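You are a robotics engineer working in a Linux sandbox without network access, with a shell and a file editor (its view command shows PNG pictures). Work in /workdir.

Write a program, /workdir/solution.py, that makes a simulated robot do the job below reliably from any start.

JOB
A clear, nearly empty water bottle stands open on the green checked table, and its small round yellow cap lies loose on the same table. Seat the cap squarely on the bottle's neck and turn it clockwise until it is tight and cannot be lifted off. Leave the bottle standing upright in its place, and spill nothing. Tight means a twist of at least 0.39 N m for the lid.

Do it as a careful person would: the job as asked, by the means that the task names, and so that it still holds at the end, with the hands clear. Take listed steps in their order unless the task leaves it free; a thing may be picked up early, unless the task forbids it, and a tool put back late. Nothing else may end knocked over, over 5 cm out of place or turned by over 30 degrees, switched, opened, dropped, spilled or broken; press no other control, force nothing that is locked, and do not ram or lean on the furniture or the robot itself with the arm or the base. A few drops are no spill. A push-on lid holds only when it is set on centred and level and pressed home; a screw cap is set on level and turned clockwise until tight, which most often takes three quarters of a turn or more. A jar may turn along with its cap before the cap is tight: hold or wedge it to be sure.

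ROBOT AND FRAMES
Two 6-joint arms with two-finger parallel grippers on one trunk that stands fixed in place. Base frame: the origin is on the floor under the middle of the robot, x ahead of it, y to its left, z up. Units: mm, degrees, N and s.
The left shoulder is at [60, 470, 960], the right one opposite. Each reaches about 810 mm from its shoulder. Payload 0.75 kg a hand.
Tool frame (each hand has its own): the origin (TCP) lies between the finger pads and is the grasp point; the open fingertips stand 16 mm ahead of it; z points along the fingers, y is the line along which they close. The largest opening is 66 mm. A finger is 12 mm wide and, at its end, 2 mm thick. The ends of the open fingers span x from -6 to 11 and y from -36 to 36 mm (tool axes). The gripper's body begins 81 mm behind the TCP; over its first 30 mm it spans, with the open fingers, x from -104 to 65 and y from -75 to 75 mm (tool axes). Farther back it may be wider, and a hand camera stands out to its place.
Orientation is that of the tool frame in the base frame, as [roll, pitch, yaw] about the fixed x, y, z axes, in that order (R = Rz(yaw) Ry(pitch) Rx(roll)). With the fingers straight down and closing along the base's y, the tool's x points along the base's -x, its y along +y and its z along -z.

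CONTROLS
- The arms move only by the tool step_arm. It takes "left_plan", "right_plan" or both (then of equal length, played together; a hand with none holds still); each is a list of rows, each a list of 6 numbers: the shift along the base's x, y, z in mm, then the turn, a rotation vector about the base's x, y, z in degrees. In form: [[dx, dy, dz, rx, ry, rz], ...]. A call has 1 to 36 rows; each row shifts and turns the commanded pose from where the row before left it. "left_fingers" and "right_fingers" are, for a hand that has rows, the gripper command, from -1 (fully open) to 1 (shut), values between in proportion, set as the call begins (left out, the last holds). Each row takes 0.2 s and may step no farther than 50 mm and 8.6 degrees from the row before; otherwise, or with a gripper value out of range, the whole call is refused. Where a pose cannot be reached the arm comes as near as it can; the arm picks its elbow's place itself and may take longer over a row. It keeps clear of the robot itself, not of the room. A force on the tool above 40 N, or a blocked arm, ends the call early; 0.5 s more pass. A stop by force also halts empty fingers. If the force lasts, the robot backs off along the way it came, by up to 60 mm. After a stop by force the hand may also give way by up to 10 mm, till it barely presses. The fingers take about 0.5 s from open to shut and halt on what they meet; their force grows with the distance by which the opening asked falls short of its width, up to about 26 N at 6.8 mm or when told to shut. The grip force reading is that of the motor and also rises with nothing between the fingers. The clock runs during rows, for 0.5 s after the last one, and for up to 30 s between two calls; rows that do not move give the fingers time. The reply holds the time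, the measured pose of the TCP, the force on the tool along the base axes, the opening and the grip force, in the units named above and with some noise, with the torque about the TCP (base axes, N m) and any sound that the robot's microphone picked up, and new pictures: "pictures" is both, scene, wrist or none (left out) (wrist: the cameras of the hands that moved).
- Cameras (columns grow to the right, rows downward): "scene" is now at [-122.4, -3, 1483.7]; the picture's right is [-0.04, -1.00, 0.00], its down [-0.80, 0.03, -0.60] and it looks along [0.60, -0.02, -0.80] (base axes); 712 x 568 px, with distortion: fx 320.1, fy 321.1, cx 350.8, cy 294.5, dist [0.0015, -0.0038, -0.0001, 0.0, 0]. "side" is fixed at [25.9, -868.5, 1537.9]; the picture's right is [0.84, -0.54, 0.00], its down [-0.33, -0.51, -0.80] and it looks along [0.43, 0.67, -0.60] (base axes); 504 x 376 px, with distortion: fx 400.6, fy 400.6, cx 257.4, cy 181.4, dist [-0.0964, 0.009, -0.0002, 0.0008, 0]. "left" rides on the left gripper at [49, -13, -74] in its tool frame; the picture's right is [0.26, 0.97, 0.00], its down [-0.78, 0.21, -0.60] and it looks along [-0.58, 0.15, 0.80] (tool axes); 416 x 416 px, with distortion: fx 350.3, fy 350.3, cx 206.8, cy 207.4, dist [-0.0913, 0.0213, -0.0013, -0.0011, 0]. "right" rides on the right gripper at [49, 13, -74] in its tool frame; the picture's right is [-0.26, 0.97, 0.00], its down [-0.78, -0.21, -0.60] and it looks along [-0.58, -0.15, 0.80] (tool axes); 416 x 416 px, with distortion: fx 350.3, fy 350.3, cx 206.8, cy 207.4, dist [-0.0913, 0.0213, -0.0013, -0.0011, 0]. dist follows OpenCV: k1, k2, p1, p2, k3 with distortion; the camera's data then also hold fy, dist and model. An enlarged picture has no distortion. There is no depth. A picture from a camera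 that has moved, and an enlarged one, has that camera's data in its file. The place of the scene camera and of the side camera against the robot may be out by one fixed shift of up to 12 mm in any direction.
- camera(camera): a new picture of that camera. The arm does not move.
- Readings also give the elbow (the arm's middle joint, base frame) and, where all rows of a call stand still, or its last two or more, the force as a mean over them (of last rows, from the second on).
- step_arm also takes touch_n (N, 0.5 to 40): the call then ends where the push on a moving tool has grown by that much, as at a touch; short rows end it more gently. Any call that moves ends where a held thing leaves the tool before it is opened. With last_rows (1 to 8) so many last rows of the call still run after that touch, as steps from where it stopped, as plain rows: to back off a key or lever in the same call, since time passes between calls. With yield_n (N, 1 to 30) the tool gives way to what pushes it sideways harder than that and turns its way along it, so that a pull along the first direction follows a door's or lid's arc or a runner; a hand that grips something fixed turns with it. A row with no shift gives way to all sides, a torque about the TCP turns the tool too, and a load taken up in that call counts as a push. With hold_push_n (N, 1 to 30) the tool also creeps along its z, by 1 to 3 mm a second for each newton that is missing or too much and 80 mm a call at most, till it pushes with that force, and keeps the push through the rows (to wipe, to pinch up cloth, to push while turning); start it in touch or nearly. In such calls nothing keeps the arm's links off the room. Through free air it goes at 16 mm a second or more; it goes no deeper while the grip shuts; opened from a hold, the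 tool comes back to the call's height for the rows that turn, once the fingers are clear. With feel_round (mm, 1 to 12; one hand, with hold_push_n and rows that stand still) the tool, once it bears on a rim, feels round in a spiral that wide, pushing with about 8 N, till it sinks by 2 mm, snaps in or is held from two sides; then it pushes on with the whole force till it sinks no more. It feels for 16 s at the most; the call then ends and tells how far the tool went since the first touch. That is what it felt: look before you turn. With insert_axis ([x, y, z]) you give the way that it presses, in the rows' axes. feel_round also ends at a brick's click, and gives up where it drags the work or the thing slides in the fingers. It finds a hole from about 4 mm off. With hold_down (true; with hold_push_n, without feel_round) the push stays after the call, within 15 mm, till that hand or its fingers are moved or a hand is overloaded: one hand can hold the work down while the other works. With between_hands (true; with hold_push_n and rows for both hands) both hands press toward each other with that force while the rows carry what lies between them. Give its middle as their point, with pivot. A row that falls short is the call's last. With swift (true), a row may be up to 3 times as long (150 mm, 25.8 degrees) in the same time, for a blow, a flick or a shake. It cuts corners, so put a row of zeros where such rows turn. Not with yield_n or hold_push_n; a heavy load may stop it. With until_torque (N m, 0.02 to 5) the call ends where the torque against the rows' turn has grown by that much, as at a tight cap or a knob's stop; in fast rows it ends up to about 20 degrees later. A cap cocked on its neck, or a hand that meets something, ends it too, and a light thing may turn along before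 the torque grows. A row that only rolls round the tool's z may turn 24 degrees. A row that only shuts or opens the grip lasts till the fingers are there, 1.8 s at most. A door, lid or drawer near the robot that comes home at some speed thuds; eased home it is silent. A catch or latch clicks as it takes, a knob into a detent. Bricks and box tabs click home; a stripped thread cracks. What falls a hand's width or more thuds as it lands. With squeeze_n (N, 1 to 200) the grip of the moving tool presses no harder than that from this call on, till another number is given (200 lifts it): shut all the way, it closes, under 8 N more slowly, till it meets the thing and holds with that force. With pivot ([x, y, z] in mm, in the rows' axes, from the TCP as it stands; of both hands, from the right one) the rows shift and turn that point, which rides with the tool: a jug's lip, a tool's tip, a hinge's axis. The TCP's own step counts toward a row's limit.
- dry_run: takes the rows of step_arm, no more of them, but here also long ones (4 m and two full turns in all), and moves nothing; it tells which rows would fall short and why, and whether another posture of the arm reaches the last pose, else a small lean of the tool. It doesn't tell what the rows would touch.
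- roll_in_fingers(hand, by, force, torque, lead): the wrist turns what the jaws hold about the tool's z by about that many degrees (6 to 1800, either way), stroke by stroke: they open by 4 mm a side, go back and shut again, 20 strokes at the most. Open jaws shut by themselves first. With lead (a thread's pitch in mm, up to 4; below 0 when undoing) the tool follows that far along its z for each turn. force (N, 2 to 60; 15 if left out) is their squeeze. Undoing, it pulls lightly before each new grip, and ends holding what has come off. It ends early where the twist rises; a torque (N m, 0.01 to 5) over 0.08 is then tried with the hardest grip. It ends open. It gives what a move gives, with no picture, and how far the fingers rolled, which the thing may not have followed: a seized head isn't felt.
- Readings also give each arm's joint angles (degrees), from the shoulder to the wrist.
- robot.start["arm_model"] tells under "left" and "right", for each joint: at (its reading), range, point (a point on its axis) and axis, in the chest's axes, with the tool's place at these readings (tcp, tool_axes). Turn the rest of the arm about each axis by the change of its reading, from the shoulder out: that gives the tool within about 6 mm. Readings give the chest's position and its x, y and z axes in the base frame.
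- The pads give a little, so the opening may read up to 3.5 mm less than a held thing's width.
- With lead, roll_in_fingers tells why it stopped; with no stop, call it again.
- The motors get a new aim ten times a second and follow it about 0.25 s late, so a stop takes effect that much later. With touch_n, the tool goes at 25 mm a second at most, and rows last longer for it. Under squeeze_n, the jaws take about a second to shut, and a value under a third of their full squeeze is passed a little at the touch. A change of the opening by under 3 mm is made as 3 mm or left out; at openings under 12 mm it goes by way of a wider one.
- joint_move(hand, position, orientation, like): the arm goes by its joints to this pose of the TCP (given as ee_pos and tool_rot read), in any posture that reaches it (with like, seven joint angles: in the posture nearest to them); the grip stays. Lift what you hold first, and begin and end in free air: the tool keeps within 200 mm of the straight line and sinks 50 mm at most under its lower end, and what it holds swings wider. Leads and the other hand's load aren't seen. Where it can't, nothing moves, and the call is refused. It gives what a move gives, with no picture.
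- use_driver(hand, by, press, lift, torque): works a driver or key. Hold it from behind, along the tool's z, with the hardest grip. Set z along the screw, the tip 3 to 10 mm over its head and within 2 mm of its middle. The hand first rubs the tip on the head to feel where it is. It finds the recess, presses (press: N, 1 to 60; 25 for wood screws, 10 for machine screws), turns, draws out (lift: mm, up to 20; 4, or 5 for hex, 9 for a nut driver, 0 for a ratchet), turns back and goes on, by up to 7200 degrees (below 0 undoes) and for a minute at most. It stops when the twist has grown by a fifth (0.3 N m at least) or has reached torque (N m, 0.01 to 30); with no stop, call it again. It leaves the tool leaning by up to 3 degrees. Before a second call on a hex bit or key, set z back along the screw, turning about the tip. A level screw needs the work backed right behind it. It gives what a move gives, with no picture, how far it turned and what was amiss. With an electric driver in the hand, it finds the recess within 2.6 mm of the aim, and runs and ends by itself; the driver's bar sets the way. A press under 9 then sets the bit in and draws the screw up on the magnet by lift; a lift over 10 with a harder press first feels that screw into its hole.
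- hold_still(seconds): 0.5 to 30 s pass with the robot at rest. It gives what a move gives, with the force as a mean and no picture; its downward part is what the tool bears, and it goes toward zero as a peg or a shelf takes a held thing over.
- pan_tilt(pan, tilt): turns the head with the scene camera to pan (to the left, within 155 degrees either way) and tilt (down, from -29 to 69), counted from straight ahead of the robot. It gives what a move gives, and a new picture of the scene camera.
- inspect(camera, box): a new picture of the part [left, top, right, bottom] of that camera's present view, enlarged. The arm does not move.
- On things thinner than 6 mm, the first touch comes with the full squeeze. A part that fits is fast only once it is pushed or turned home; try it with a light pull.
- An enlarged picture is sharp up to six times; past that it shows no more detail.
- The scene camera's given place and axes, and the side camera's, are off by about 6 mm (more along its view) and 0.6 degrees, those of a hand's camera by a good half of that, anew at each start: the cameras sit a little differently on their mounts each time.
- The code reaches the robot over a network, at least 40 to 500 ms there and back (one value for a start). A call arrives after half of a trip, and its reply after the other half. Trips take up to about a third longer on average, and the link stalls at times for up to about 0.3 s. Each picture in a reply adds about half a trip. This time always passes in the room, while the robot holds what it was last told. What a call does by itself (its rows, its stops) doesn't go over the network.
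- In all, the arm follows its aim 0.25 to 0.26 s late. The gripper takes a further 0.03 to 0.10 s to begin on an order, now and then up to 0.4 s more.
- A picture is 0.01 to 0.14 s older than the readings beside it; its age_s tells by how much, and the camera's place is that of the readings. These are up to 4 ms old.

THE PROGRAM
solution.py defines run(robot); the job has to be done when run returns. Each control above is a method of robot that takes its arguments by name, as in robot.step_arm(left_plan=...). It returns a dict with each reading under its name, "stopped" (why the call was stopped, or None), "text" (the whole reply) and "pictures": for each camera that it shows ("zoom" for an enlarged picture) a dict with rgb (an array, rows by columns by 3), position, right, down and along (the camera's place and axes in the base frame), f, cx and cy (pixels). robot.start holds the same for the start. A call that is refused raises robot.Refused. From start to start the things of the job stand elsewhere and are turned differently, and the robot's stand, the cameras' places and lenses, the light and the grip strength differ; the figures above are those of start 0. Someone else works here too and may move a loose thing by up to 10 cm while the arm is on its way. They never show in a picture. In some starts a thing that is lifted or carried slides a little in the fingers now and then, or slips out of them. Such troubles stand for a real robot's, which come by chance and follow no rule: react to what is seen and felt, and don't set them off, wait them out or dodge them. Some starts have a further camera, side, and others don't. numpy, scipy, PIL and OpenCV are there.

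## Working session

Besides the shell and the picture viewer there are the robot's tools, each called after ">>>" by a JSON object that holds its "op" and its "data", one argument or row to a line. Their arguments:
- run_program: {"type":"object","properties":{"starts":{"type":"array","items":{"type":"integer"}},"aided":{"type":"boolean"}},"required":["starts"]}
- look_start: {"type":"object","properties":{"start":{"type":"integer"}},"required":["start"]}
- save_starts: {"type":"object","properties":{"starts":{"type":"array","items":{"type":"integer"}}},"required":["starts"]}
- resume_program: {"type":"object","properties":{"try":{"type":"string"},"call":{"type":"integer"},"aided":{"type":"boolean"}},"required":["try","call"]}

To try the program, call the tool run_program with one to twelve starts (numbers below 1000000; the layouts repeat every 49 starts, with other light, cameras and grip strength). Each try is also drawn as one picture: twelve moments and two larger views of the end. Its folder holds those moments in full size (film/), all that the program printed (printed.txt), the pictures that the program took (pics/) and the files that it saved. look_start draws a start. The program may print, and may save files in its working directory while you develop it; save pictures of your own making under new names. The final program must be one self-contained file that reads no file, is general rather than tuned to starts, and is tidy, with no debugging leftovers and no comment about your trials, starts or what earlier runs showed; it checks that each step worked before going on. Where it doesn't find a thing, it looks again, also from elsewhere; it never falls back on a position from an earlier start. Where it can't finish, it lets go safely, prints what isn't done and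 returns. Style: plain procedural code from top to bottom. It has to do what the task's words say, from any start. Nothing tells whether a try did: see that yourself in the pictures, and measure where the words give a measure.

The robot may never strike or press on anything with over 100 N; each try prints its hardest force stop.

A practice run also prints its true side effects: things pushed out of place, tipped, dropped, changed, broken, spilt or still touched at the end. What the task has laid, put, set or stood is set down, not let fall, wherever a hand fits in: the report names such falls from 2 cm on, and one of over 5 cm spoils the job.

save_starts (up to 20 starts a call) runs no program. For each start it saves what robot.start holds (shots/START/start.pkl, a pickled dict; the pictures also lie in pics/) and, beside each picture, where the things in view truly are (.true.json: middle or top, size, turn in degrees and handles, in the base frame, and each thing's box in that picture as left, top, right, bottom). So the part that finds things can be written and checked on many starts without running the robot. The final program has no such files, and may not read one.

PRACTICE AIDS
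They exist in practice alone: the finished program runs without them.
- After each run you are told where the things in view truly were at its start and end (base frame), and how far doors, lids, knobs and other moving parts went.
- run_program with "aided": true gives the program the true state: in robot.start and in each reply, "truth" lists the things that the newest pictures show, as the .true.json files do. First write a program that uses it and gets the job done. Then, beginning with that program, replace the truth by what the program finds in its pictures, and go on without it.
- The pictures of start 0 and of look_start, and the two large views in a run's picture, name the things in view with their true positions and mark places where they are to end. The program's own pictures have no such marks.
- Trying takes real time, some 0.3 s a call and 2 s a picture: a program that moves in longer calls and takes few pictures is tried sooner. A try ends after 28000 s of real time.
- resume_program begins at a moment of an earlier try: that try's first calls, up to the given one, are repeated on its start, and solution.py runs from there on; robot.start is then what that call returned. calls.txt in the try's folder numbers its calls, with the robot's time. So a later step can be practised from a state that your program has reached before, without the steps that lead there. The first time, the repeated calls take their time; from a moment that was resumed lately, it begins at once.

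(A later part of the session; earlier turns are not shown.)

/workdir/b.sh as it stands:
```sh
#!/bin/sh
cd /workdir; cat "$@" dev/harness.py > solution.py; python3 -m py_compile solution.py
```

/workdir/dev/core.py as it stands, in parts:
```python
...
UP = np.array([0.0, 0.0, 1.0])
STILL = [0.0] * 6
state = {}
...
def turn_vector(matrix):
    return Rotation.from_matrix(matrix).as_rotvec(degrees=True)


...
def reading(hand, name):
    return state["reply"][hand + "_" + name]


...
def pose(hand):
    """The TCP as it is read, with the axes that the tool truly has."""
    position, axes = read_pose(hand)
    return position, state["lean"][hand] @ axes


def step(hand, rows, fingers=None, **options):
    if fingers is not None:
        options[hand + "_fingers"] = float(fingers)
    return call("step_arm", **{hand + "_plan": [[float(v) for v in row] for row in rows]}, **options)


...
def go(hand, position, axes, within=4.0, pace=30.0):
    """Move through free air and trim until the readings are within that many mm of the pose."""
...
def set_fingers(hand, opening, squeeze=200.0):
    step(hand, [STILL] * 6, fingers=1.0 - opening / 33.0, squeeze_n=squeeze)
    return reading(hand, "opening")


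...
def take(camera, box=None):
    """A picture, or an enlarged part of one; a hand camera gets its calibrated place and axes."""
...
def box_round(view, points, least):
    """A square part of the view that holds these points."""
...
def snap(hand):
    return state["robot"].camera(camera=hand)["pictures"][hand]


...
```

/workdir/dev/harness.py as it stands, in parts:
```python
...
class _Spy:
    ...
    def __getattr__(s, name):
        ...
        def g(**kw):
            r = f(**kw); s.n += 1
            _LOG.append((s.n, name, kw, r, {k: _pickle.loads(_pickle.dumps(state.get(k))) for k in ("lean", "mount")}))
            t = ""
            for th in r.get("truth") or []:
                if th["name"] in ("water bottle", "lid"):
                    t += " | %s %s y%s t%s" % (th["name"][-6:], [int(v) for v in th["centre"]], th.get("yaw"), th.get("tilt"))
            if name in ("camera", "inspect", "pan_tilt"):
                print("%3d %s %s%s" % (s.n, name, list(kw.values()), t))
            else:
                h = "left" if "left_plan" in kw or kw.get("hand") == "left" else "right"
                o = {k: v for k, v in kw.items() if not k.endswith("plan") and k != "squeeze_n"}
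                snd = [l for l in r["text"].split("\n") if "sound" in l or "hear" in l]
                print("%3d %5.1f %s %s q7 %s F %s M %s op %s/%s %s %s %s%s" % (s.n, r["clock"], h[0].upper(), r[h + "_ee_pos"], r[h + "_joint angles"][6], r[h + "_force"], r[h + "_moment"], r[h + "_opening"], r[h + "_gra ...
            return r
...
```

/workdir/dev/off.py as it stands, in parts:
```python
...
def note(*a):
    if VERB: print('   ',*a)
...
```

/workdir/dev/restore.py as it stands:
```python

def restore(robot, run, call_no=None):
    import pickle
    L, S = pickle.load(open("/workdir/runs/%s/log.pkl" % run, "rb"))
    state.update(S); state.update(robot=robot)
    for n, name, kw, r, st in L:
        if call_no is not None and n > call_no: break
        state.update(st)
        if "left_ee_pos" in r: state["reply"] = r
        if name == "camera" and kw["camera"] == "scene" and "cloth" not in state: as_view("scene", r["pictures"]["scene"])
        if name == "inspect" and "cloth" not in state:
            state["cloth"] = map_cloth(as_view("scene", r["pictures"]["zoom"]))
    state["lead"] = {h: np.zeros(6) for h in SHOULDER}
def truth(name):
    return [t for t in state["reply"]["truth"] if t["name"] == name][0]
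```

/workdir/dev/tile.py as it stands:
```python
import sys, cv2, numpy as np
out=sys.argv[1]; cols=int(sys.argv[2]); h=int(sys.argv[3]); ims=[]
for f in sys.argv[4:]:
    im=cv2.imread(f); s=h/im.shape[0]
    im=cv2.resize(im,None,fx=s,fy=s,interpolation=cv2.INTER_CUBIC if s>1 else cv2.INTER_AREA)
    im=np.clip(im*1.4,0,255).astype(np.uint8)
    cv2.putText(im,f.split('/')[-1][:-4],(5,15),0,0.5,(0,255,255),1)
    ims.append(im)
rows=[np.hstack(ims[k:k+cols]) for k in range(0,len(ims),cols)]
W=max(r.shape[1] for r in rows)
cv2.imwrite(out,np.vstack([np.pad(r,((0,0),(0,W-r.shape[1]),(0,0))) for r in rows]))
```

```bash
cd /workdir && python3 - <<'E'
s=open('dev/harness.py').read()
s=s.replace('if not k.endswith("plan") and k != "squeeze_n"}','if not k.endswith("plan") and k not in ("squeeze_n", "pivot")}')
open('dev/harness.py','w').write(s)
E
sed "s/{'pivot[^}]*}//" runs/014_start6/printed.txt | cut -c1-200 | head -12; python3 - <<'E'
import pickle
L,S=pickle.load(open('/workdir/runs/014_start6/log.pkl','rb'))
for n,name,kw,r,st in L:
    if name=='step_arm': print(n,r['right_ee_pos'],r['right_force'],r['right_moment'],r['right_opening'],r['left_joint angles'])
E
cd runs/014_start6/pics; ls | tr '\n' ' '; python3 ../../../dev/tile.py ../../../my/a.png 4 416 $(ls 1*_right.png | tail -4)
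```

```text
  1 133.8 L [430.3, 142.0, 978.2] q7 101.2 F [3.4, -2.9, 6.4] M [0.18, 0.32, -0.03] op 30.2/32.2    | bottle [429, 138, 857] y-16.0 t0 | lid [428, 138, 970] y-46.0 t1
  2 135.8 L [430.8, 142.3, 972.9] q7 101.3 F [3.1, -2.2, 6.1] M [0.23, 0.24, -0.02] op 30.2/32.2    | bottle [429, 138, 857] y-16.0 t0 | lid [428, 138, 965] y-46.0 t1
  3 137.9 L [431.5, 142.1, 970.8] q7 101.3 F [12.2, -9.9, 18.3] M [0.42, 0.65, -0.1] op 30.2/31.6    | bottle [429, 138, 856] y-16.0 t0 | lid [429, 138, 963] y-45.0 t1
  4 139.9 L [431.7, 142.0, 970.6] q7 101.3 F [11.5, -9.4, 22.1] M [0.47, 0.67, -0.05] op 30.2/32.3    | bottle [429, 137, 856] y-16.0 t0 | lid [429, 138, 963] y-45.0 t1
  5 141.9 L [432.1, 141.9, 970.1] q7 101.3 F [8.6, -6.8, 24.7] M [0.46, 0.74, -0.06] op 30.2/32.6    | bottle [429, 137, 856] y-16.0 t0 | lid [429, 137, 963] y-45.0 t0
  6 camera ['right'] | bottle [429, 137, 856] y-16.0 t0 | lid [429, 137, 963] y-45.0 t0
    {'name': 'water bottle', 'centre': [429.0, 137.0, 856.0], 'size': [64.0, 64.0, 213.0], 'yaw': -16.0, 'tilt': 0, 'foot_top_z': [750.0, 963.0]} {'name': 'lid', 'centre': [429.0, 137.0, 963.0], 'size
  7 144.4 L [432.7, 141.0, 969.7] q7 71.6 F [0.9, -0.1, 20.3] M [0.2, 0.42, 0.13] op 30.2/32.5    | bottle [430, 137, 856] y-16.0 t0 | lid [429, 137, 963] y-75.0 t0
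  8 146.5 L [433.5, 139.9, 969.3] q7 41.6 F [9.5, -8.8, 23.9] M [0.56, 0.39, 0.07] op 30.2/32.8    | bottle [430, 137, 856] y-16.0 t0 | lid [430, 137, 962] y-105.0 t0
  9 148.5 L [433.6, 138.7, 968.9] q7 11.3 F [8.5, -7.7, 23.6] M [0.38, 0.35, 0.06] op 30.2/31.6    | bottle [430, 137, 856] y-16.0 t0 | lid [430, 137, 962] y-135.0 t0
 10 camera ['right'] | bottle [430, 137, 856] y-16.0 t0 | lid [430, 137, 962] y-135.0 t0
 11 151.0 L [432.6, 138.3, 968.3] q7 -19.1 F [-5.1, 5.2, 12.5] M [-0.31, -0.03, 0.08] op 30.2/32.5    | bottle [430, 137, 856] y-16.0 t0 | lid [430, 137, 962] y-165.0 t0
1 [429.3, 138.0, 934.3] [-0.2, -0.5, 5.9] [-0.14, 0.11, -0.01] 32.2 [42.3, 29.2, 0.0, 63.6, -1.8, 88.2, 101.2]
2 [428.8, 138.2, 934.3] [-0.1, -0.7, 5.9] [-0.1, 0.05, 0.01] 32.2 [42.3, 29.2, 0.0, 64.6, -1.9, 87.1, 101.3]
3 [429.5, 137.8, 934.1] [-0.6, -2.1, 6.0] [-0.14, 0.1, 0.04] 32.2 [42.3, 29.2, 0.0, 65.1, -2.0, 86.3, 101.3]
4 [429.7, 137.6, 934.0] [0.4, -0.9, 6.2] [-0.12, 0.14, 0.04] 32.2 [42.2, 28.8, 0.0, 65.8, -2.0, 85.4, 101.3]
5 [430.3, 137.5, 933.9] [0.0, -1.2, 5.6] [-0.11, 0.13, 0.08] 32.2 [42.2, 28.4, 0.0, 66.6, -2.0, 84.4, 101.3]
7 [430.4, 137.4, 933.9] [-1.0, -1.8, 4.5] [-0.03, 0.12, -0.09] 32.2 [42.3, 28.0, 0.0, 67.3, -2.1, 83.3, 71.6]
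8 [430.6, 137.3, 933.9] [-0.6, -2.2, 5.3] [-0.07, 0.08, -0.06] 32.2 [42.2, 27.5, 0.0, 68.2, -1.7, 81.9, 41.6]
9 [431.0, 137.0, 934.0] [-0.7, -1.7, 5.1] [-0.06, 0.14, -0.06] 32.2 [41.9, 27.1, 0.0, 68.9, -0.8, 80.8, 11.3]
11 [431.0, 137.0, 934.1] [-0.6, -1.6, 5.3] [-0.04, 0.14, -0.06] 32.2 [41.5, 27.2, 0.0, 69.0, 0.3, 80.8, -19.1]
12 [430.2, 137.3, 934.1] [-0.1, -1.9, 5.1] [-0.07, 0.15, -0.09] 32.2 [41.2, 27.3, 0.0, 68.9, 1.5, 81.2, -49.8]
13 [430.1, 137.3, 934.1] [-1.7, -1.1, 5.9] [-0.01, 0.09, -0.02] 32.2 [41.0, 27.7, 0.0, 68.4, 2.0, 82.2, -80.0]
15 [430.0, 137.4, 934.2] [-0.5, -0.7, 5.5] [0.04, 0.05, 0.01] 32.2 [41.0, 28.3, 0.0, 67.4, 2.0, 83.6, -110.1]
16 [429.8, 137.5, 934.2] [-0.1, -0.6, 5.1] [0.08, 0.02, -0.04] 32.2 [41.1, 29.0, 0.0, 66.3, 1.7, 85.1, -139.9]
17 [430.3, 137.3, 934.2] [-0.7, -0.5, 5.3] [0.13, -0.05, -0.38] 32.2 [41.2, 29.5, 0.0, 65.6, 1.1, 85.7, -167.5]
119_zoom.json 119_zoom.png 126_right.json 126_right.png 131_right.json 131_right.png 136_right.json 136_right.png 141_right.json 141_right.png 
```

View /workdir/my/a.png

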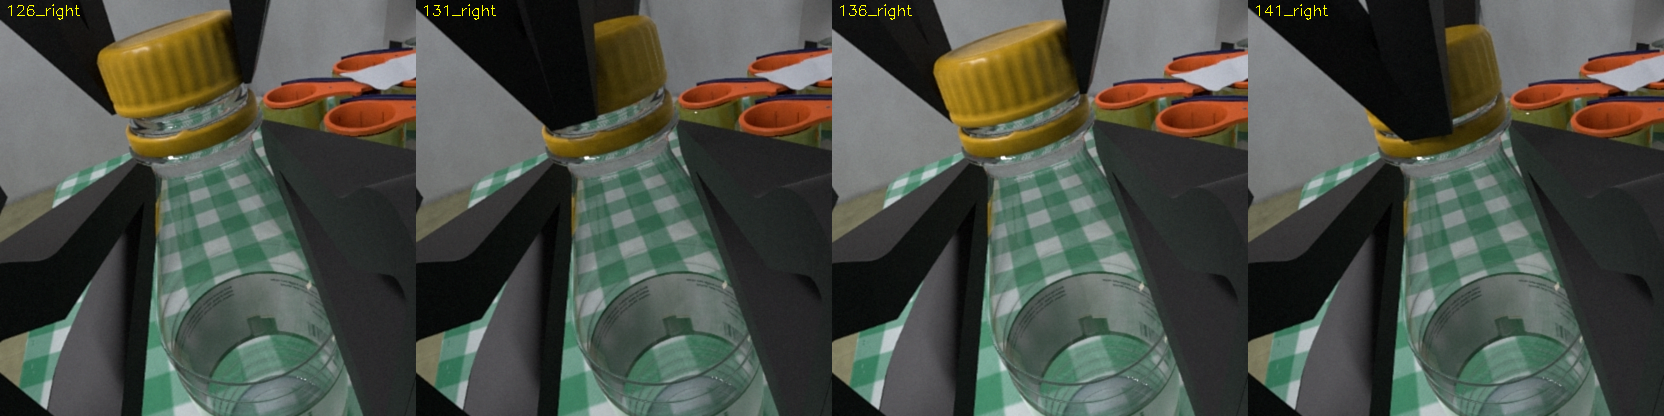

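```bash
cd /workdir && cat > dev/e22.py <<'E'

def run(robot):
    restore(robot, "014_start6", 16)
    set_fingers("left", 46)
    step("left", [[0, 0, 0.9, 0, 0, 7.5]] * 24 + [STILL] * 2)
    step("left", [[0, 0, -1.5, 0, 0, 0]] * 4 + [STILL] * 2)
    set_fingers("left", 0)
    out = []
    for k in range(30):
        r = step("left", [[0, 0, 0, 0, 0, -1.5]] * 2 + [STILL] * 3)
        out.append("%.1f L %.2f R %.2f lid %s z %s bottle %s %s" % (r["left_joint angles"][6], r["left_moment"][2], r["right_moment"][2], truth("lid")["yaw"], truth("lid")["centre"][2], truth("water bottle")["yaw"], r["text"].split("head pan")[1][20:].replace("\n", " ")[:80]))
    snap("right")
    print("\n".join(out))
E
./b.sh dev/core.py dev/restore.py dev/e22.py; tail -4 runs/014_start6/calls.txt
```

```text
111 157.5 s step_arm
112 159.6 s step_arm
113 161.6 s step_arm
114 161.9 s camera
```

>>> {"op": "resume_program", "data": {
  "try": "014_start6",
  "call": 112,
  "aided": true
}}

```text
start 6: the program ran to its end; ended at 230 s after 35 calls; force stops 0; side effects: water bottle was pushed out of place; water bottle is still touched; water bottle/cap is still touched; picture: runs/015_start6/film.png
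truly, at the start (base frame, mm): water bottle middle [395.0, -116.0, 856.0], turned -16.0 degrees; lid middle [450.0, 100.0, 756.0], turned -90.0 degrees
truly, at the end (base frame, mm): water bottle middle [444.0, 132.0, 858.0], turned -5.0 degrees; lid middle [440.0, 137.0, 961.0], turned 73.0 degrees; full paper roll middle [668.0, 133.0, 778.0], turned 60.0 degrees; printer feed button middle [698.0, 13.0, 796.0], slid to -0.0 (shut 0.0, open 2.0); printer test button middle [701.0, -5.0, 796.0], slid to -0.0 (shut 0.0, open 2.0); ballpoint pen middle [604.0, -98.0, 755.0], turned -73.0 degrees; printer power button middle [705.0, -24.0, 796.0], slid to -0.0 (shut 0.0, open 2.0); lid release button middle [745.0, 50.0, 798.0], slid to -0.0 (shut 0.0, open 3.0); packing tape roll middle [644.0, 371.0, 776.0], turned -34.0 degrees; label printer middle [743.0, 2.0, 775.0], turned -80.0 degrees; tape dispenser middle [677.0, 354.0, 783.0], turned -34.0 degrees; dispenser roller middle [709.0, 312.0, 780.0], turned to 0.0 degrees (shut 0.0, open 360.0); paper end middle [746.0, 2.0, 790.0], its own corners [[747.0, 30.0, 764.0], [756.0, -25.0, 764.0], [763.0, -24.0, 808.0], [754.0, 31.0, 808.0]], 40% lying open; printer lid middle [770.0, 7.0, 801.0], turned to 0.3 degrees (shut 0.0, open 112.0); dispenser roller middle [688.0, 439.0, 780.0], turned to 0.0 degrees (shut 0.0, open 360.0); tape dispenser middle [659.0, 483.0, 783.0], turned -38.0 degrees
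truly, parts that move: printer feed button slides from 0 (shut) to 2 (open) mm: -0 at the start, -0 to -0 on the way, -0 at the end; printer test button slides from 0 (shut) to 2 (open) mm: -0 at the start, -0 to -0 on the way, -0 at the end; printer power button slides from 0 (shut) to 2 (open) mm: -0 at the start, -0 to -0 on the way, -0 at the end; lid release button slides from 0 (shut) to 3 (open) mm: -0 at the start, -0 to -0 on the way, -0 at the end; dispenser roller turns from 0 (shut) to 360 (open) degrees: 0 at the start, 0 to 0 on the way, 0 at the end; printer lid turns from 0 (shut) to 112 (open) degrees: 0.3 at the start, 0.3 to 0.3 on the way, 0.3 at the end; dispenser roller turns from 0 (shut) to 360 (open) degrees: 0 at the start, 0 to 0 on the way, 0 at the end
7, 0.23] op 22.0/32.5  stopped in row 4 (left hand): the arm was blocked (hand on the other arm); the commanded pose is now the measu  | bottle [444, 132, 858] y-5.0 t4 | lid [440, 137, 961] y73.0 t4
 34 229.3 L [420.6, 134.5, 952.8] q7 -125.8 F [-0.4, -2.5, 1.7] M [0.26, 0.0, 0.86] op 21.8/32.8    | bottle [444, 132, 858] y-5.0 t4 | lid [440, 137, 961] y73.0 t4
 35 camera ['right'] | bottle [444, 132, 858] y-5.0 t4 | lid [440, 137, 961] y73.0 t4
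-52.9 L -0.52 R 0.56 lid 96.0 z 961.0 bottle -1.0 stops so far: 1
-55.8 L -0.49 R 0.52 lid 96.0 z 961.0 bottle -1.0 stops so far: 1
-58.4 L -0.33 R 0.44 lid 96.0 z 961.0 bottle -1.0 stops so far: 1
-61.4 L -0.28 R 0.36 lid 95.0 z 961.0 bottle -1.0 stops so far: 1
-63.0 L 0.02 R 0.17 lid 95.0 z 961.0 bottle -1.0 stops so far: 1
-66.0 L 0.07 R 0.08 lid 93.0 z 961.0 bottle -3.0 stops so far: 1
-68.6 L 0.22 R -0.04 lid 93.0 z 961.0 bottle -3.0 stops so far: 1
-71.4 L 0.28 R -0.14 lid 92.0 z 961.0 bottle -4.0 stops so far: 1
-74.7 L 0.22 R 0.00 lid 92.0 z 961.0 bottle -4.0 stops so far: 1
-77.7 L 0.10 R 0.02 lid 92.0 z 961.0 bottle -4.0 stops so far: 1
-81.1 L 0.05 R 0.06 lid 92.0 z 961.0 bottle -4.0 stops so far: 1
-84.9 L -0.14 R 0.18 lid 84.0 z 961.0 bottle -4.0 stops so far: 1
-87.5 L -0.02 R 0.08 lid 81.0 z 961.0 bottle -4.0 stops so far: 1
-89.6 L 0.22 R -0.03 lid 80.0 z 961.0 bottle -4.0 stops so far: 1
-91.6 L 0.52 R -0.29 lid 80.0 z 961.0 bottle -5.0 stops so far: 1
-95.9 L 0.07 R 0.08 lid 80.0 z 961.0 bottle -5.0 stops so far: 1
-98.4 L 0.22 R -0.08 lid 80.0 z 961.0 bottle -5.0 stops so far: 1
-101.4 L 0.27 R -0.02 lid 78.0 z 961.0 bottle -5.0 stops so far: 1
-104.2 L 0.31 R -0.07 lid 76.0 z 961.0 bottle -5.0 stops so far: 1
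-107.0 L 0.38 R -0.08 lid 74.0 z 961.0 bottle -5.0 stops so far: 1
-109.8 L 0.39 R -0.15 lid 73.0 z 961.0 bottle -5.0 stops so far: 1
-114.2 L 0.01 R 0.22 lid 73.0 z 961.0 bottle -5.0 stops so far: 1
-116.7 L 0.14 R 0.10 lid 73.0 z 961.0 bottle -5.0 stops so far: 1
-119.3 L 0.15 R 0.09 lid 73.0 z 961.0 bottle -5.0 stops so far: 1
-121.9 L 0.34 R -0.03 lid 73.0 z 961.0 bottle -5.0 stops so far: 1
-124.6 L 0.41 R -0.13 lid 73.0 z 961.0 bottle -6.0 stops so far: 1
-125.3 L 0.98 R -0.59 lid 73.0 z 961.0 bottle -6.0 stops so far: 1
-126.0 L 1.61 R -1.15 lid 73.0 z 961.0 bottle -6.0 stops so far: 1
-125.8 L 0.23 R -0.40 lid 73.0 z 961.0 bottle -5.0 stops so far: 2 stopped in row 4 (left hand): the arm was blocked (hand on the o
-125.8 L 0.86 R -0.62 lid 73.0 z 961.0 bottle -5.0 stops so far: 2
```

```bash
cd /workdir && head -8 runs/015_start6/printed.txt | cut -c1-290; ls runs/015_start6/film runs/015_start6/pics | tail -22 | tr '\n' ' '
```

```text
  1 161.8 L [429.3, 140.5, 953.9] q7 -140.3 F [-5.6, 5.4, 0.8] M [-0.2, -0.18, 0.02] op 46.1/0.1 {'left_fingers': -0.39393939393939403}   | bottle [430, 137, 857] y-16.0 t0 | lid [429, 138, 960] y76.0 t0
  2 165.7 L [422.4, 134.0, 951.8] q7 -48.5 F [7.4, -3.1, 3.6] M [0.27, 0.17, -0.1] op 48.7/8.0  stopped in row 16 (left hand): the arm was blocked (hand on the other arm); the commanded pose is now the meas  | bottle [435, 140, 857] y0.0 t3 | lid [430, 142, 961] y97.0 t3
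  3 167.7 L [423.6, 133.2, 950.6] q7 -49.2 F [12.9, -9.0, 12.3] M [0.37, 0.14, -0.26] op 48.7/7.9    | bottle [436, 139, 857] y-1.0 t2 | lid [432, 141, 961] y97.0 t2
  4 174.5 L [423.6, 134.0, 950.7] q7 -50.5 F [9.3, -3.1, 8.5] M [0.16, -0.11, -0.62] op 47.0/32.9 {'left_fingers': 1.0}   | bottle [435, 140, 857] y-1.0 t2 | lid [432, 141, 961] y97.0 t2
  5 176.3 L [424.2, 134.7, 950.7] q7 -52.9 F [-2.1, 6.2, 1.4] M [-0.24, -0.45, -0.52] op 44.9/32.6    | bottle [435, 140, 857] y-1.0 t2 | lid [431, 141, 961] y96.0 t2
  6 178.2 L [425.0, 135.7, 950.8] q7 -55.8 F [8.1, -2.1, 9.2] M [0.38, -0.06, -0.49] op 42.6/32.7    | bottle [435, 140, 857] y-1.0 t2 | lid [431, 141, 961] y96.0 t2
  7 180.0 L [425.3, 136.6, 950.8] q7 -58.4 F [-1.2, 7.2, 1.3] M [-0.24, -0.31, -0.33] op 40.9/32.9    | bottle [435, 140, 857] y-1.0 t2 | lid [431, 141, 961] y96.0 t2
  8 181.8 L [425.8, 137.7, 950.8] q7 -61.4 F [3.8, 2.7, 5.8] M [0.27, 0.02, -0.28] op 39.4/33.1    | bottle [435, 140, 857] y-1.0 t2 | lid [431, 141, 961] y95.0 t2
runs/015_start6/film: 00_131s.png 01_138s.png 02_146s.png 03_155s.png 04_166s.png 05_174s.png 06_174s.png 07_186s.png 08_197s.png 09_208s.png 10_219s.png 11_230s.png  runs/015_start6/pics: 181_right.json 181_right.png 
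```

View /workdir/runs/015_start6/film.png

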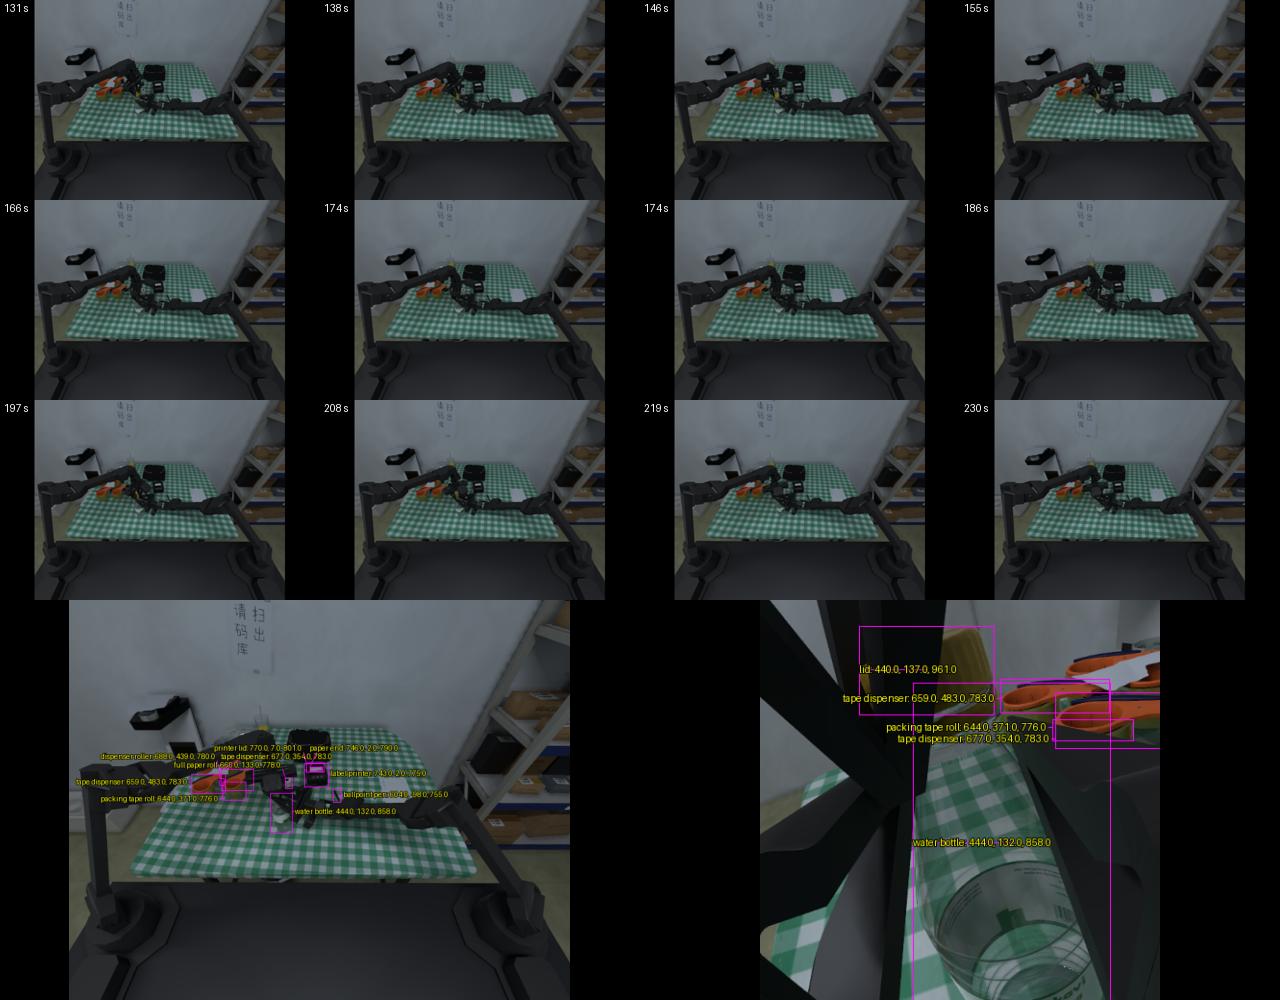

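```bash
cd /workdir && cat > dev/e23.py <<'E'

def run(robot):
    restore(robot, "013_start6")
    piv = lambda: [float(v) for v in pose("left")[1] @ [2.2, 0.3, 10.9]]
    tx = lambda: note(state["reply"]["text"].split("head pan")[1][20:].replace("\n", " ")[:300])
    step("left", [[0, 0, -2, 0, 0, 0]] * 3 + [STILL] * 2)
    step("left", [STILL] * 10, hold_push_n=5); tx()
    step("left", [STILL] * 3)
    step("left", [[0, 0, 0, 0, 0, -7.5]] * 20, hold_push_n=5, until_torque=0.3, pivot=piv()); tx()
    step("left", [STILL] * 3)
    set_fingers("left", 44)
    step("left", [[0, 0, 0, 0, 0, 7.5]] * 24 + [STILL] * 2, pivot=piv())
    snap("left")
    set_fingers("left", 0)
    step("left", [[0, 0, 0, 0, 0, -5]] * 36, hold_push_n=5, until_torque=0.2, pivot=piv()); tx()
    out = []
    for k in range(16):
        r = step("left", [[0, 0, 0, 0, 0, -1.0]] * 2 + [STILL] * 3)
        out.append("%.1f L %.2f R %.2f lid %s z %s bottle %s %s" % (r["left_joint angles"][6], r["left_moment"][2], r["right_moment"][2], truth("lid")["yaw"], truth("lid")["centre"][2], truth("water bottle")["yaw"], r["text"].split("head pan")[1][20:].replace("\n", " ")[:80]))
    snap("right")
    print("\n".join(out))
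E
./b.sh dev/core.py dev/restore.py dev/e23.py
```

```text
(no output)
```

>>> {"op": "resume_program", "data": {
  "try": "013_start6",
  "call": 96,
  "aided": true
}}

```text
start 6: the program ran to its end; ended at 191 s after 27 calls; force stops 0; side effects: water bottle was pushed out of place; water bottle is still touched; water bottle/cap is still touched; picture: runs/016_start6/film.png
truly, at the start (base frame, mm): water bottle middle [395.0, -116.0, 856.0], turned -16.0 degrees; lid middle [450.0, 100.0, 756.0], turned -90.0 degrees
truly, at the end (base frame, mm): water bottle middle [430.0, 138.0, 857.0], turned -34.0 degrees; lid middle [430.0, 139.0, 960.0], turned 36.0 degrees; full paper roll middle [668.0, 133.0, 778.0], turned 60.0 degrees; printer feed button middle [698.0, 13.0, 796.0], slid to -0.0 (shut 0.0, open 2.0); printer test button middle [701.0, -5.0, 796.0], slid to -0.0 (shut 0.0, open 2.0); ballpoint pen middle [604.0, -98.0, 755.0], turned -73.0 degrees; printer power button middle [705.0, -24.0, 796.0], slid to -0.0 (shut 0.0, open 2.0); lid release button middle [745.0, 50.0, 798.0], slid to -0.0 (shut 0.0, open 3.0); packing tape roll middle [644.0, 371.0, 776.0], turned -34.0 degrees; tape dispenser middle [677.0, 354.0, 783.0], turned -34.0 degrees; dispenser roller middle [709.0, 312.0, 780.0], turned to 0.0 degrees (shut 0.0, open 360.0); label printer middle [743.0, 2.0, 775.0], turned -80.0 degrees; paper end middle [746.0, 2.0, 790.0], its own corners [[747.0, 30.0, 764.0], [756.0, -25.0, 764.0], [763.0, -24.0, 808.0], [754.0, 31.0, 808.0]], 40% lying open; printer lid middle [770.0, 7.0, 801.0], turned to 0.3 degrees (shut 0.0, open 112.0); dispenser roller middle [688.0, 439.0, 780.0], turned to 0.0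 degrees (shut 0.0, open 360.0); tape dispenser middle [659.0, 483.0, 783.0], turned -38.0 degrees
truly, parts that move: printer feed button slides from 0 (shut) to 2 (open) mm: -0 at the start, -0 to -0 on the way, -0 at the end; printer test button slides from 0 (shut) to 2 (open) mm: -0 at the start, -0 to -0 on the way, -0 at the end; printer power button slides from 0 (shut) to 2 (open) mm: -0 at the start, -0 to -0 on the way, -0 at the end; lid release button slides from 0 (shut) to 3 (open) mm: -0 at the start, -0 to -0 on the way, -0 at the end; dispenser roller turns from 0 (shut) to 360 (open) degrees: 0 at the start, 0 to 0 on the way, 0 at the end; printer lid turns from 0 (shut) to 112 (open) degrees: 0.3 at the start, 0.3 to 0.3 on the way, 0.3 at the end; dispenser roller turns from 0 (shut) to 360 (open) degrees: 0 at the start, 0 to 0 on the way, 0 at the end
] q7 16.5 F [2.3, -3.4, 2.4] M [0.37, 0.06, 0.62] op 29.9/33.0    | bottle [430, 138, 857] y-18.0 t0 | lid [430, 138, 960] y54.0 t0
 18 175.9 L [433.0, 139.4, 964.3] q7 14.3 F [1.6, -3.5, 2.2] M [0.41, 0.06, 0.56] op 29.9/32.6    | bottle [430, 138, 857] y-20.0 t0 | lid [430, 138, 960] y52.0 t0
 19 177.8 L [432.8, 139.0, 964.3] q7 11.7 F [2.3, -2.6, 1.7] M [0.33, 0.08, 0.34] op 29.9/32.8    | bottle [429, 137, 857] y-23.0 t0 | lid [430, 137, 960] y49.0 t0
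 20 179.6 L [432.8, 139.1, 964.3] q7 9.6 F [6.5, -7.4, 5.2] M [0.51, 0.15, 0.45] op 29.9/32.9    | bottle [429, 138, 857] y-25.0 t0 | lid [430, 138, 960] y47.0 t0
 21 181.4 L [432.8, 139.3, 964.2] q7 7.1 F [5.8, -7.7, 4.4] M [0.48, 0.1, 0.39] op 29.9/33.0    | bottle [430, 138, 857] y-27.0 t0 | lid [430, 138, 960] y45.0 t0
 22 183.2 L [432.9, 139.4, 964.2] q7 5.3 F [0.9, -1.7, 0.8] M [0.3, -0.07, 0.38] op 29.9/33.1    | bottle [430, 138, 857] y-29.0 t0 | lid [430, 138, 960] y43.0 t0
 23 185.1 L [432.8, 139.7, 964.2] q7 3.3 F [0.5, -2.3, 1.1] M [0.31, -0.06, 0.4] op 29.9/32.5    | bottle [430, 138, 857] y-31.0 t0 | lid [430, 138, 960] y41.0 t0
 24 186.9 L [432.9, 139.9, 964.2] q7 1.2 F [0.5, -1.7, 1.5] M [0.24, -0.02, 0.29] op 29.9/32.6    | bottle [430, 138, 856] y-33.0 t0 | lid [430, 138, 960] y39.0 t0
 25 188.7 L [433.0, 139.9, 964.2] q7 -0.1 F [1.0, -1.7, 1.1] M [0.25, -0.01, 0.57] op 29.9/32.8    | bottle [430, 138, 857] y-34.0 t0 | lid [430, 139, 960] y38.0 t0
 26 190.6 L [433.0, 139.9, 964.2] q7 -2.1 F [0.5, -2.2, 0.9] M [0.32, 0.0, 0.64] op 29.9/33.6    | bottle [430, 138, 857] y-34.0 t0 | lid [430, 139, 960] y37.0 t0
 27 camera ['right'] | bottle [430, 138, 857] y-34.0 t0 | lid [430, 139, 960] y36.0 t0
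26.6 L 0.01 R 0.04 lid 62.0 z 960.0 bottle -16.0 
26.0 L 0.45 R -0.25 lid 61.0 z 960.0 bottle -16.0 
24.4 L 0.49 R -0.25 lid 60.0 z 960.0 bottle -16.0 
22.4 L 0.52 R -0.33 lid 58.0 z 960.0 bottle -16.0 
20.4 L 0.56 R -0.38 lid 57.0 z 960.0 bottle -17.0 
18.3 L 0.59 R -0.38 lid 55.0 z 960.0 bottle -17.0 
16.5 L 0.62 R -0.37 lid 54.0 z 960.0 bottle -18.0 
14.3 L 0.56 R -0.38 lid 52.0 z 960.0 bottle -20.0 
11.7 L 0.34 R -0.23 lid 49.0 z 960.0 bottle -23.0 
9.6 L 0.45 R -0.46 lid 47.0 z 960.0 bottle -25.0 
7.1 L 0.39 R -0.40 lid 45.0 z 960.0 bottle -27.0 
5.3 L 0.38 R -0.35 lid 43.0 z 960.0 bottle -29.0 
3.3 L 0.40 R -0.35 lid 41.0 z 960.0 bottle -31.0 
1.2 L 0.29 R -0.28 lid 39.0 z 960.0 bottle -33.0 
-0.1 L 0.57 R -0.47 lid 38.0 z 960.0 bottle -34.0 
-2.1 L 0.64 R -0.50 lid 37.0 z 960.0 bottle -34.0
```

```bash
cd /workdir && head -16 runs/016_start6/printed.txt | cut -c1-330
```

```text
  1 133.6 L [430.2, 142.1, 978.4] q7 101.2 F [3.6, -3.0, 6.5] M [0.18, 0.32, -0.03] op 30.2/32.2    | bottle [429, 138, 857] y-16.0 t0 | lid [428, 138, 971] y-46.0 t1
  2 136.4 L [431.6, 142.2, 970.9] q7 101.2 F [10.8, -9.7, 19.3] M [0.42, 0.71, 0.02] op 30.2/32.1 {'hold_push_n': 5}   | bottle [429, 138, 857] y-16.0 t0 | lid [429, 138, 963] y-45.0 t1
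    
  3 137.8 L [431.7, 142.1, 970.9] q7 101.2 F [9.3, -8.3, 18.6] M [0.38, 0.65, 0.0] op 30.2/32.1    | bottle [429, 138, 856] y-16.0 t0 | lid [429, 138, 963] y-45.0 t1
  4 142.8 L [430.0, 139.1, 968.8] q7 -49.3 F [4.7, -4.2, 9.1] M [0.28, 0.24, 0.08] op 30.2/32.3 {'hold_push_n': 5, 'until_torque': 0.3}   | bottle [429, 138, 857] y-16.0 t0 | lid [429, 138, 961] y165.0 t1
    
  5 144.2 L [430.1, 139.0, 968.8] q7 -49.4 F [10.8, -7.2, 11.6] M [0.34, 0.41, 0.1] op 30.2/32.0    | bottle [429, 138, 857] y-16.0 t0 | lid [429, 138, 961] y165.0 t1
  6 146.4 L [429.4, 138.6, 968.3] q7 -49.7 F [-1.9, 1.5, 1.2] M [-0.08, -0.32, 0.02] op 44.1/0.0 {'left_fingers': -0.33333333333333326}   | bottle [429, 138, 857] y-16.0 t0 | lid [429, 138, 961] y165.0 t0
  7 152.5 L [428.1, 141.9, 966.6] q7 130.9 F [-16.3, 15.5, -5.5] M [-0.13, -0.31, -0.04] op 44.1/0.1    | bottle [429, 138, 857] y-16.0 t0 | lid [429, 138, 961] y165.0 t0
  8 camera ['left'] | bottle [429, 138, 857] y-16.0 t0 | lid [429, 138, 961] y165.0 t0
  9 155.2 L [429.4, 142.7, 966.5] q7 130.9 F [-2.8, 3.3, 1.7] M [0.34, 0.18, 0.0] op 29.9/33.5 {'left_fingers': 1.0}   | bottle [429, 138, 857] y-16.0 t1 | lid [428, 139, 962] y166.0 t1
 10 161.3 L [432.9, 139.8, 964.3] q7 26.8 F [0.0, 1.3, 0.8] M [-0.2, -0.05, -0.44] op 29.9/32.7 {'hold_push_n': 5, 'until_torque': 0.2} stopped in row 22 (left hand): the torque grew by the amount asked; the commanded pose is now the measured one  | bottle [430, 138, 856] y-16.0 t0 | lid [430, 138, 960] y62.0 t0
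    stopped in row 22 (left hand): the torque grew by the amount asked; the commanded pose is now the measured one
 11 163.2 L [432.9, 139.8, 964.4] q7 26.6 F [0.4, 0.0, 0.2] M [0.04, 0.03, 0.01] op 29.9/32.5    | bottle [430, 138, 857] y-16.0 t0 | lid [430, 138, 960] y62.0 t0
 12 165.0 L [432.9, 139.9, 964.4] q7 26.0 F [1.7, -4.0, 1.9] M [0.25, 0.05, 0.45] op 29.9/32.9    | bottle [430, 138, 857] y-16.0 t0 | lid [430, 138, 960] y61.0 t0
 13 166.8 L [432.9, 139.9, 964.4] q7 24.4 F [1.6, -3.6, 3.3] M [0.31, 0.2, 0.49] op 29.9/32.7    | bottle [430, 138, 857] y-16.0 t0 | lid [430, 138, 960] y60.0 t0
```

```bash
cd /workdir && cat >> dev/restore.py <<'E'
def fine(n, d=-1.0):
    out = []
    for k in range(n):
        r = step("left", [[0, 0, 0, 0, 0, d]] * 2 + [STILL] * 3)
        out.append("%.1f L %.2f R %.2f lid %s z %s bottle %s t%s rel %s %s" % (r["left_joint angles"][6], r["left_moment"][2], r["right_moment"][2], truth("lid")["yaw"], truth("lid")["centre"][2], truth("water bottle")["yaw"], truth("water bottle")["tilt"], truth("lid")["yaw"] - truth("water bottle")["yaw"], r["text"].split("head pan")[1][20:].replace("\n", " ")[:80]))
    print("\n".join(out))
E
cat > dev/e24.py <<'E'

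def run(robot):
    restore(robot, "016_start6", 11)
    R0 = pose("right")[1]
    for k in range(3):
        step("right", [[0, 0, -2.5, 0, 0, 0]] * 4 + [STILL] * 3)
        note(turn_vector(pose("right")[1] @ R0.T), reading("right", "joint angles"))
    snap("right")
    fine(16)
E
./b.sh dev/core.py dev/restore.py dev/e24.py
cat > dev/e25.py <<'E'

def run(robot):
    restore(robot, "016_start6", 11)
    p, R = pose("right")
    step("right", [[0, 0, 3, 0, 0, 0]] * 3 + [STILL] * 3)
    set_fingers("right", 66)
    go("right", p - 40 * UP, R, 2, 8)
    snap("right")
    set_fingers("right", 0)
    snap("right")
    take("scene", box_round(take("scene"), [p], 95))
    fine(16)
E
```

```text
(no output)
```

>>> {"op": "resume_program", "data": {
  "try": "016_start6",
  "call": 107,
  "aided": true
}}

```text
start 6: the program ran to its end; ended at 200 s after 20 calls; force stops 0; side effects: water bottle was pushed out of place; water bottle is still touched; water bottle/cap is still touched; picture: runs/017_start6/film.png
truly, at the start (base frame, mm): water bottle middle [395.0, -116.0, 856.0], turned -16.0 degrees; lid middle [450.0, 100.0, 756.0], turned -90.0 degrees
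truly, at the end (base frame, mm): water bottle middle [431.0, 140.0, 856.0], turned -29.0 degrees; lid middle [431.0, 140.0, 960.0], turned 38.0 degrees; full paper roll middle [668.0, 133.0, 778.0], turned 60.0 degrees; printer feed button middle [698.0, 13.0, 796.0], slid to -0.0 (shut 0.0, open 2.0); printer test button middle [701.0, -5.0, 796.0], slid to -0.0 (shut 0.0, open 2.0); ballpoint pen middle [604.0, -98.0, 755.0], turned -73.0 degrees; printer power button middle [705.0, -24.0, 796.0], slid to -0.0 (shut 0.0, open 2.0); packing tape roll middle [644.0, 371.0, 776.0], turned -34.0 degrees; lid release button middle [745.0, 50.0, 798.0], slid to -0.0 (shut 0.0, open 3.0); tape dispenser middle [677.0, 354.0, 783.0], turned -34.0 degrees; dispenser roller middle [709.0, 312.0, 780.0], turned to 0.0 degrees (shut 0.0, open 360.0); label printer middle [743.0, 2.0, 775.0], turned -80.0 degrees; paper end middle [746.0, 2.0, 790.0], its own corners [[747.0, 30.0, 764.0], [756.0, -25.0, 764.0], [763.0, -24.0, 808.0], [754.0, 31.0, 808.0]], 40% lying open; printer lid middle [770.0, 7.0, 801.0], turned to 0.3 degrees (shut 0.0, open 112.0); dispenser roller middle [688.0, 439.0, 780.0], turned to 0.0 degrees (shut 0.0, open 360.0); tape dispenser middle [659.0, 483.0, 783.0], turned -38.0 degrees
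truly, parts that move: printer feed button slides from 0 (shut) to 2 (open) mm: -0 at the start, -0 to -0 on the way, -0 at the end; printer test button slides from 0 (shut) to 2 (open) mm: -0 at the start, -0 to -0 on the way, -0 at the end; printer power button slides from 0 (shut) to 2 (open) mm: -0 at the start, -0 to -0 on the way, -0 at the end; lid release button slides from 0 (shut) to 3 (open) mm: -0 at the start, -0 to -0 on the way, -0 at the end; dispenser roller turns from 0 (shut) to 360 (open) degrees: 0 at the start, 0 to 0 on the way, 0 at the end; printer lid turns from 0 (shut) to 112 (open) degrees: 0.3 at the start, 0.3 to 0.3 on the way, 0.3 at the end; dispenser roller turns from 0 (shut) to 360 (open) degrees: 0 at the start, 0 to 0 on the way, 0 at the end
 960] y53.0 t0
 12 185.0 L [434.5, 140.8, 964.0] q7 12.9 F [9.8, -9.8, 7.0] M [0.36, 0.24, 0.68] op 29.9/33.0    | bottle [431, 139, 856] y-18.0 t0 | lid [431, 139, 960] y52.0 t0
 13 186.8 L [434.4, 140.8, 964.0] q7 10.8 F [9.1, -8.3, 6.0] M [0.44, 0.19, 0.71] op 29.9/33.0    | bottle [431, 139, 856] y-18.0 t0 | lid [431, 139, 960] y51.0 t0
 14 188.7 L [434.3, 140.7, 964.0] q7 9.0 F [5.4, -6.7, 2.3] M [0.25, 0.05, 0.75] op 29.9/32.5    | bottle [431, 139, 856] y-18.0 t0 | lid [431, 139, 960] y49.0 t0
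 15 190.5 L [434.1, 140.7, 964.0] q7 6.9 F [5.9, -6.7, 3.4] M [0.35, 0.05, 0.75] op 30.2/33.2    | bottle [431, 139, 856] y-19.0 t0 | lid [431, 139, 960] y48.0 t0
 16 192.3 L [434.0, 140.5, 964.0] q7 4.7 F [-0.4, -0.1, -1.3] M [0.18, -0.14, 0.72] op 30.2/32.6    | bottle [431, 139, 856] y-20.0 t0 | lid [431, 139, 960] y46.0 t0
 17 194.2 L [433.7, 140.2, 963.9] q7 2.1 F [-2.0, 0.2, -1.4] M [0.18, -0.17, 0.65] op 30.2/32.9    | bottle [431, 139, 856] y-23.0 t0 | lid [431, 139, 960] y44.0 t0
 18 196.0 L [433.7, 140.2, 963.8] q7 0.1 F [4.5, -4.9, 1.8] M [0.21, -0.07, 0.59] op 30.2/33.2    | bottle [431, 139, 856] y-24.0 t0 | lid [431, 139, 960] y42.0 t0
 19 198.4 L [433.9, 140.7, 963.8] q7 -2.3 F [-2.0, 0.2, -2.2] M [0.02, -0.16, 0.48] op 30.2/33.4    | bottle [431, 139, 856] y-27.0 t0 | lid [431, 139, 960] y40.0 t0
 20 200.2 L [434.2, 140.8, 963.8] q7 -4.2 F [-2.2, 1.3, -2.3] M [-0.06, -0.24, 0.54] op 30.2/32.7    | bottle [431, 140, 856] y-29.0 t0 | lid [431, 140, 960] y38.0 t0
26.1 L 0.35 R -0.32 lid 62.0 z 960.0 bottle -16.0 t0 rel 78.0 
24.3 L 0.46 R -0.34 lid 60.0 z 960.0 bottle -16.0 t0 rel 76.0 
22.3 L 0.55 R -0.37 lid 58.0 z 960.0 bottle -16.0 t0 rel 74.0 
20.6 L 0.53 R -0.36 lid 57.0 z 960.0 bottle -17.0 t0 rel 74.0 
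18.7 L 0.57 R -0.37 lid 56.0 z 960.0 bottle -17.0 t0 rel 73.0 
16.6 L 0.60 R -0.49 lid 55.0 z 960.0 bottle -17.0 t0 rel 72.0 
14.7 L 0.64 R -0.50 lid 53.0 z 960.0 bottle -17.0 t0 rel 70.0 
12.9 L 0.68 R -0.49 lid 52.0 z 960.0 bottle -18.0 t0 rel 70.0 
10.8 L 0.71 R -0.53 lid 51.0 z 960.0 bottle -18.0 t0 rel 69.0 
9.0 L 0.75 R -0.58 lid 49.0 z 960.0 bottle -18.0 t0 rel 67.0 
6.9 L 0.75 R -0.58 lid 48.0 z 960.0 bottle -19.0 t0 rel 67.0 
4.7 L 0.72 R -0.54 lid 46.0 z 960.0 bottle -20.0 t0 rel 66.0 
2.1 L 0.65 R -0.50 lid 44.0 z 960.0 bottle -23.0 t0 rel 67.0 
0.1 L 0.59 R -0.45 lid 42.0 z 960.0 bottle -24.0 t0 rel 66.0 
-2.3 L 0.48 R -0.31 lid 40.0 z 960.0 bottle -27.0 t0 rel 67.0 
-4.2 L 0.54 R -0.34 lid 38.0 z 960.0 bottle -29.0 t0 rel 67.0
```

```bash
cd /workdir && head -6 runs/017_start6/printed.txt | cut -c1-230; ./b.sh dev/core.py dev/restore.py dev/e25.py
```

```text
  1 165.4 R [430.3, 137.6, 934.3] q7 25.6 F [-7.5, -10.4, 6.3] M [-0.39, 0.17, -0.08] op 32.2/30.3    | bottle [430, 138, 856] y-16.0 t0 | lid [430, 138, 960] y62.0 t0
    [ 0.4 -0.2 -0. ] [52.5, 53.3, 0.0, 71.3, 146.8, 43.9, 25.6]
  2 167.7 R [430.5, 137.6, 934.3] q7 25.0 F [-10.5, -15.4, 10.0] M [-0.36, 0.18, -0.07] op 32.2/29.8    | bottle [430, 138, 856] y-16.0 t0 | lid [430, 138, 960] y62.0 t0
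    [ 1.4 -0.6 -0. ] [52.5, 53.9, 0.0, 71.0, 147.6, 45.0, 25.0]
  3 169.9 R [430.9, 137.8, 934.3] q7 24.3 F [-10.8, -15.2, 13.7] M [-0.37, 0.19, 0.05] op 31.9/29.6    | bottle [430, 138, 857] y-16.0 t0 | lid [431, 139, 960] y62.0 t0
    [ 2.6 -1.  -0. ] [52.5, 54.6, 0.0, 70.5, 148.3, 46.2, 24.3]
```

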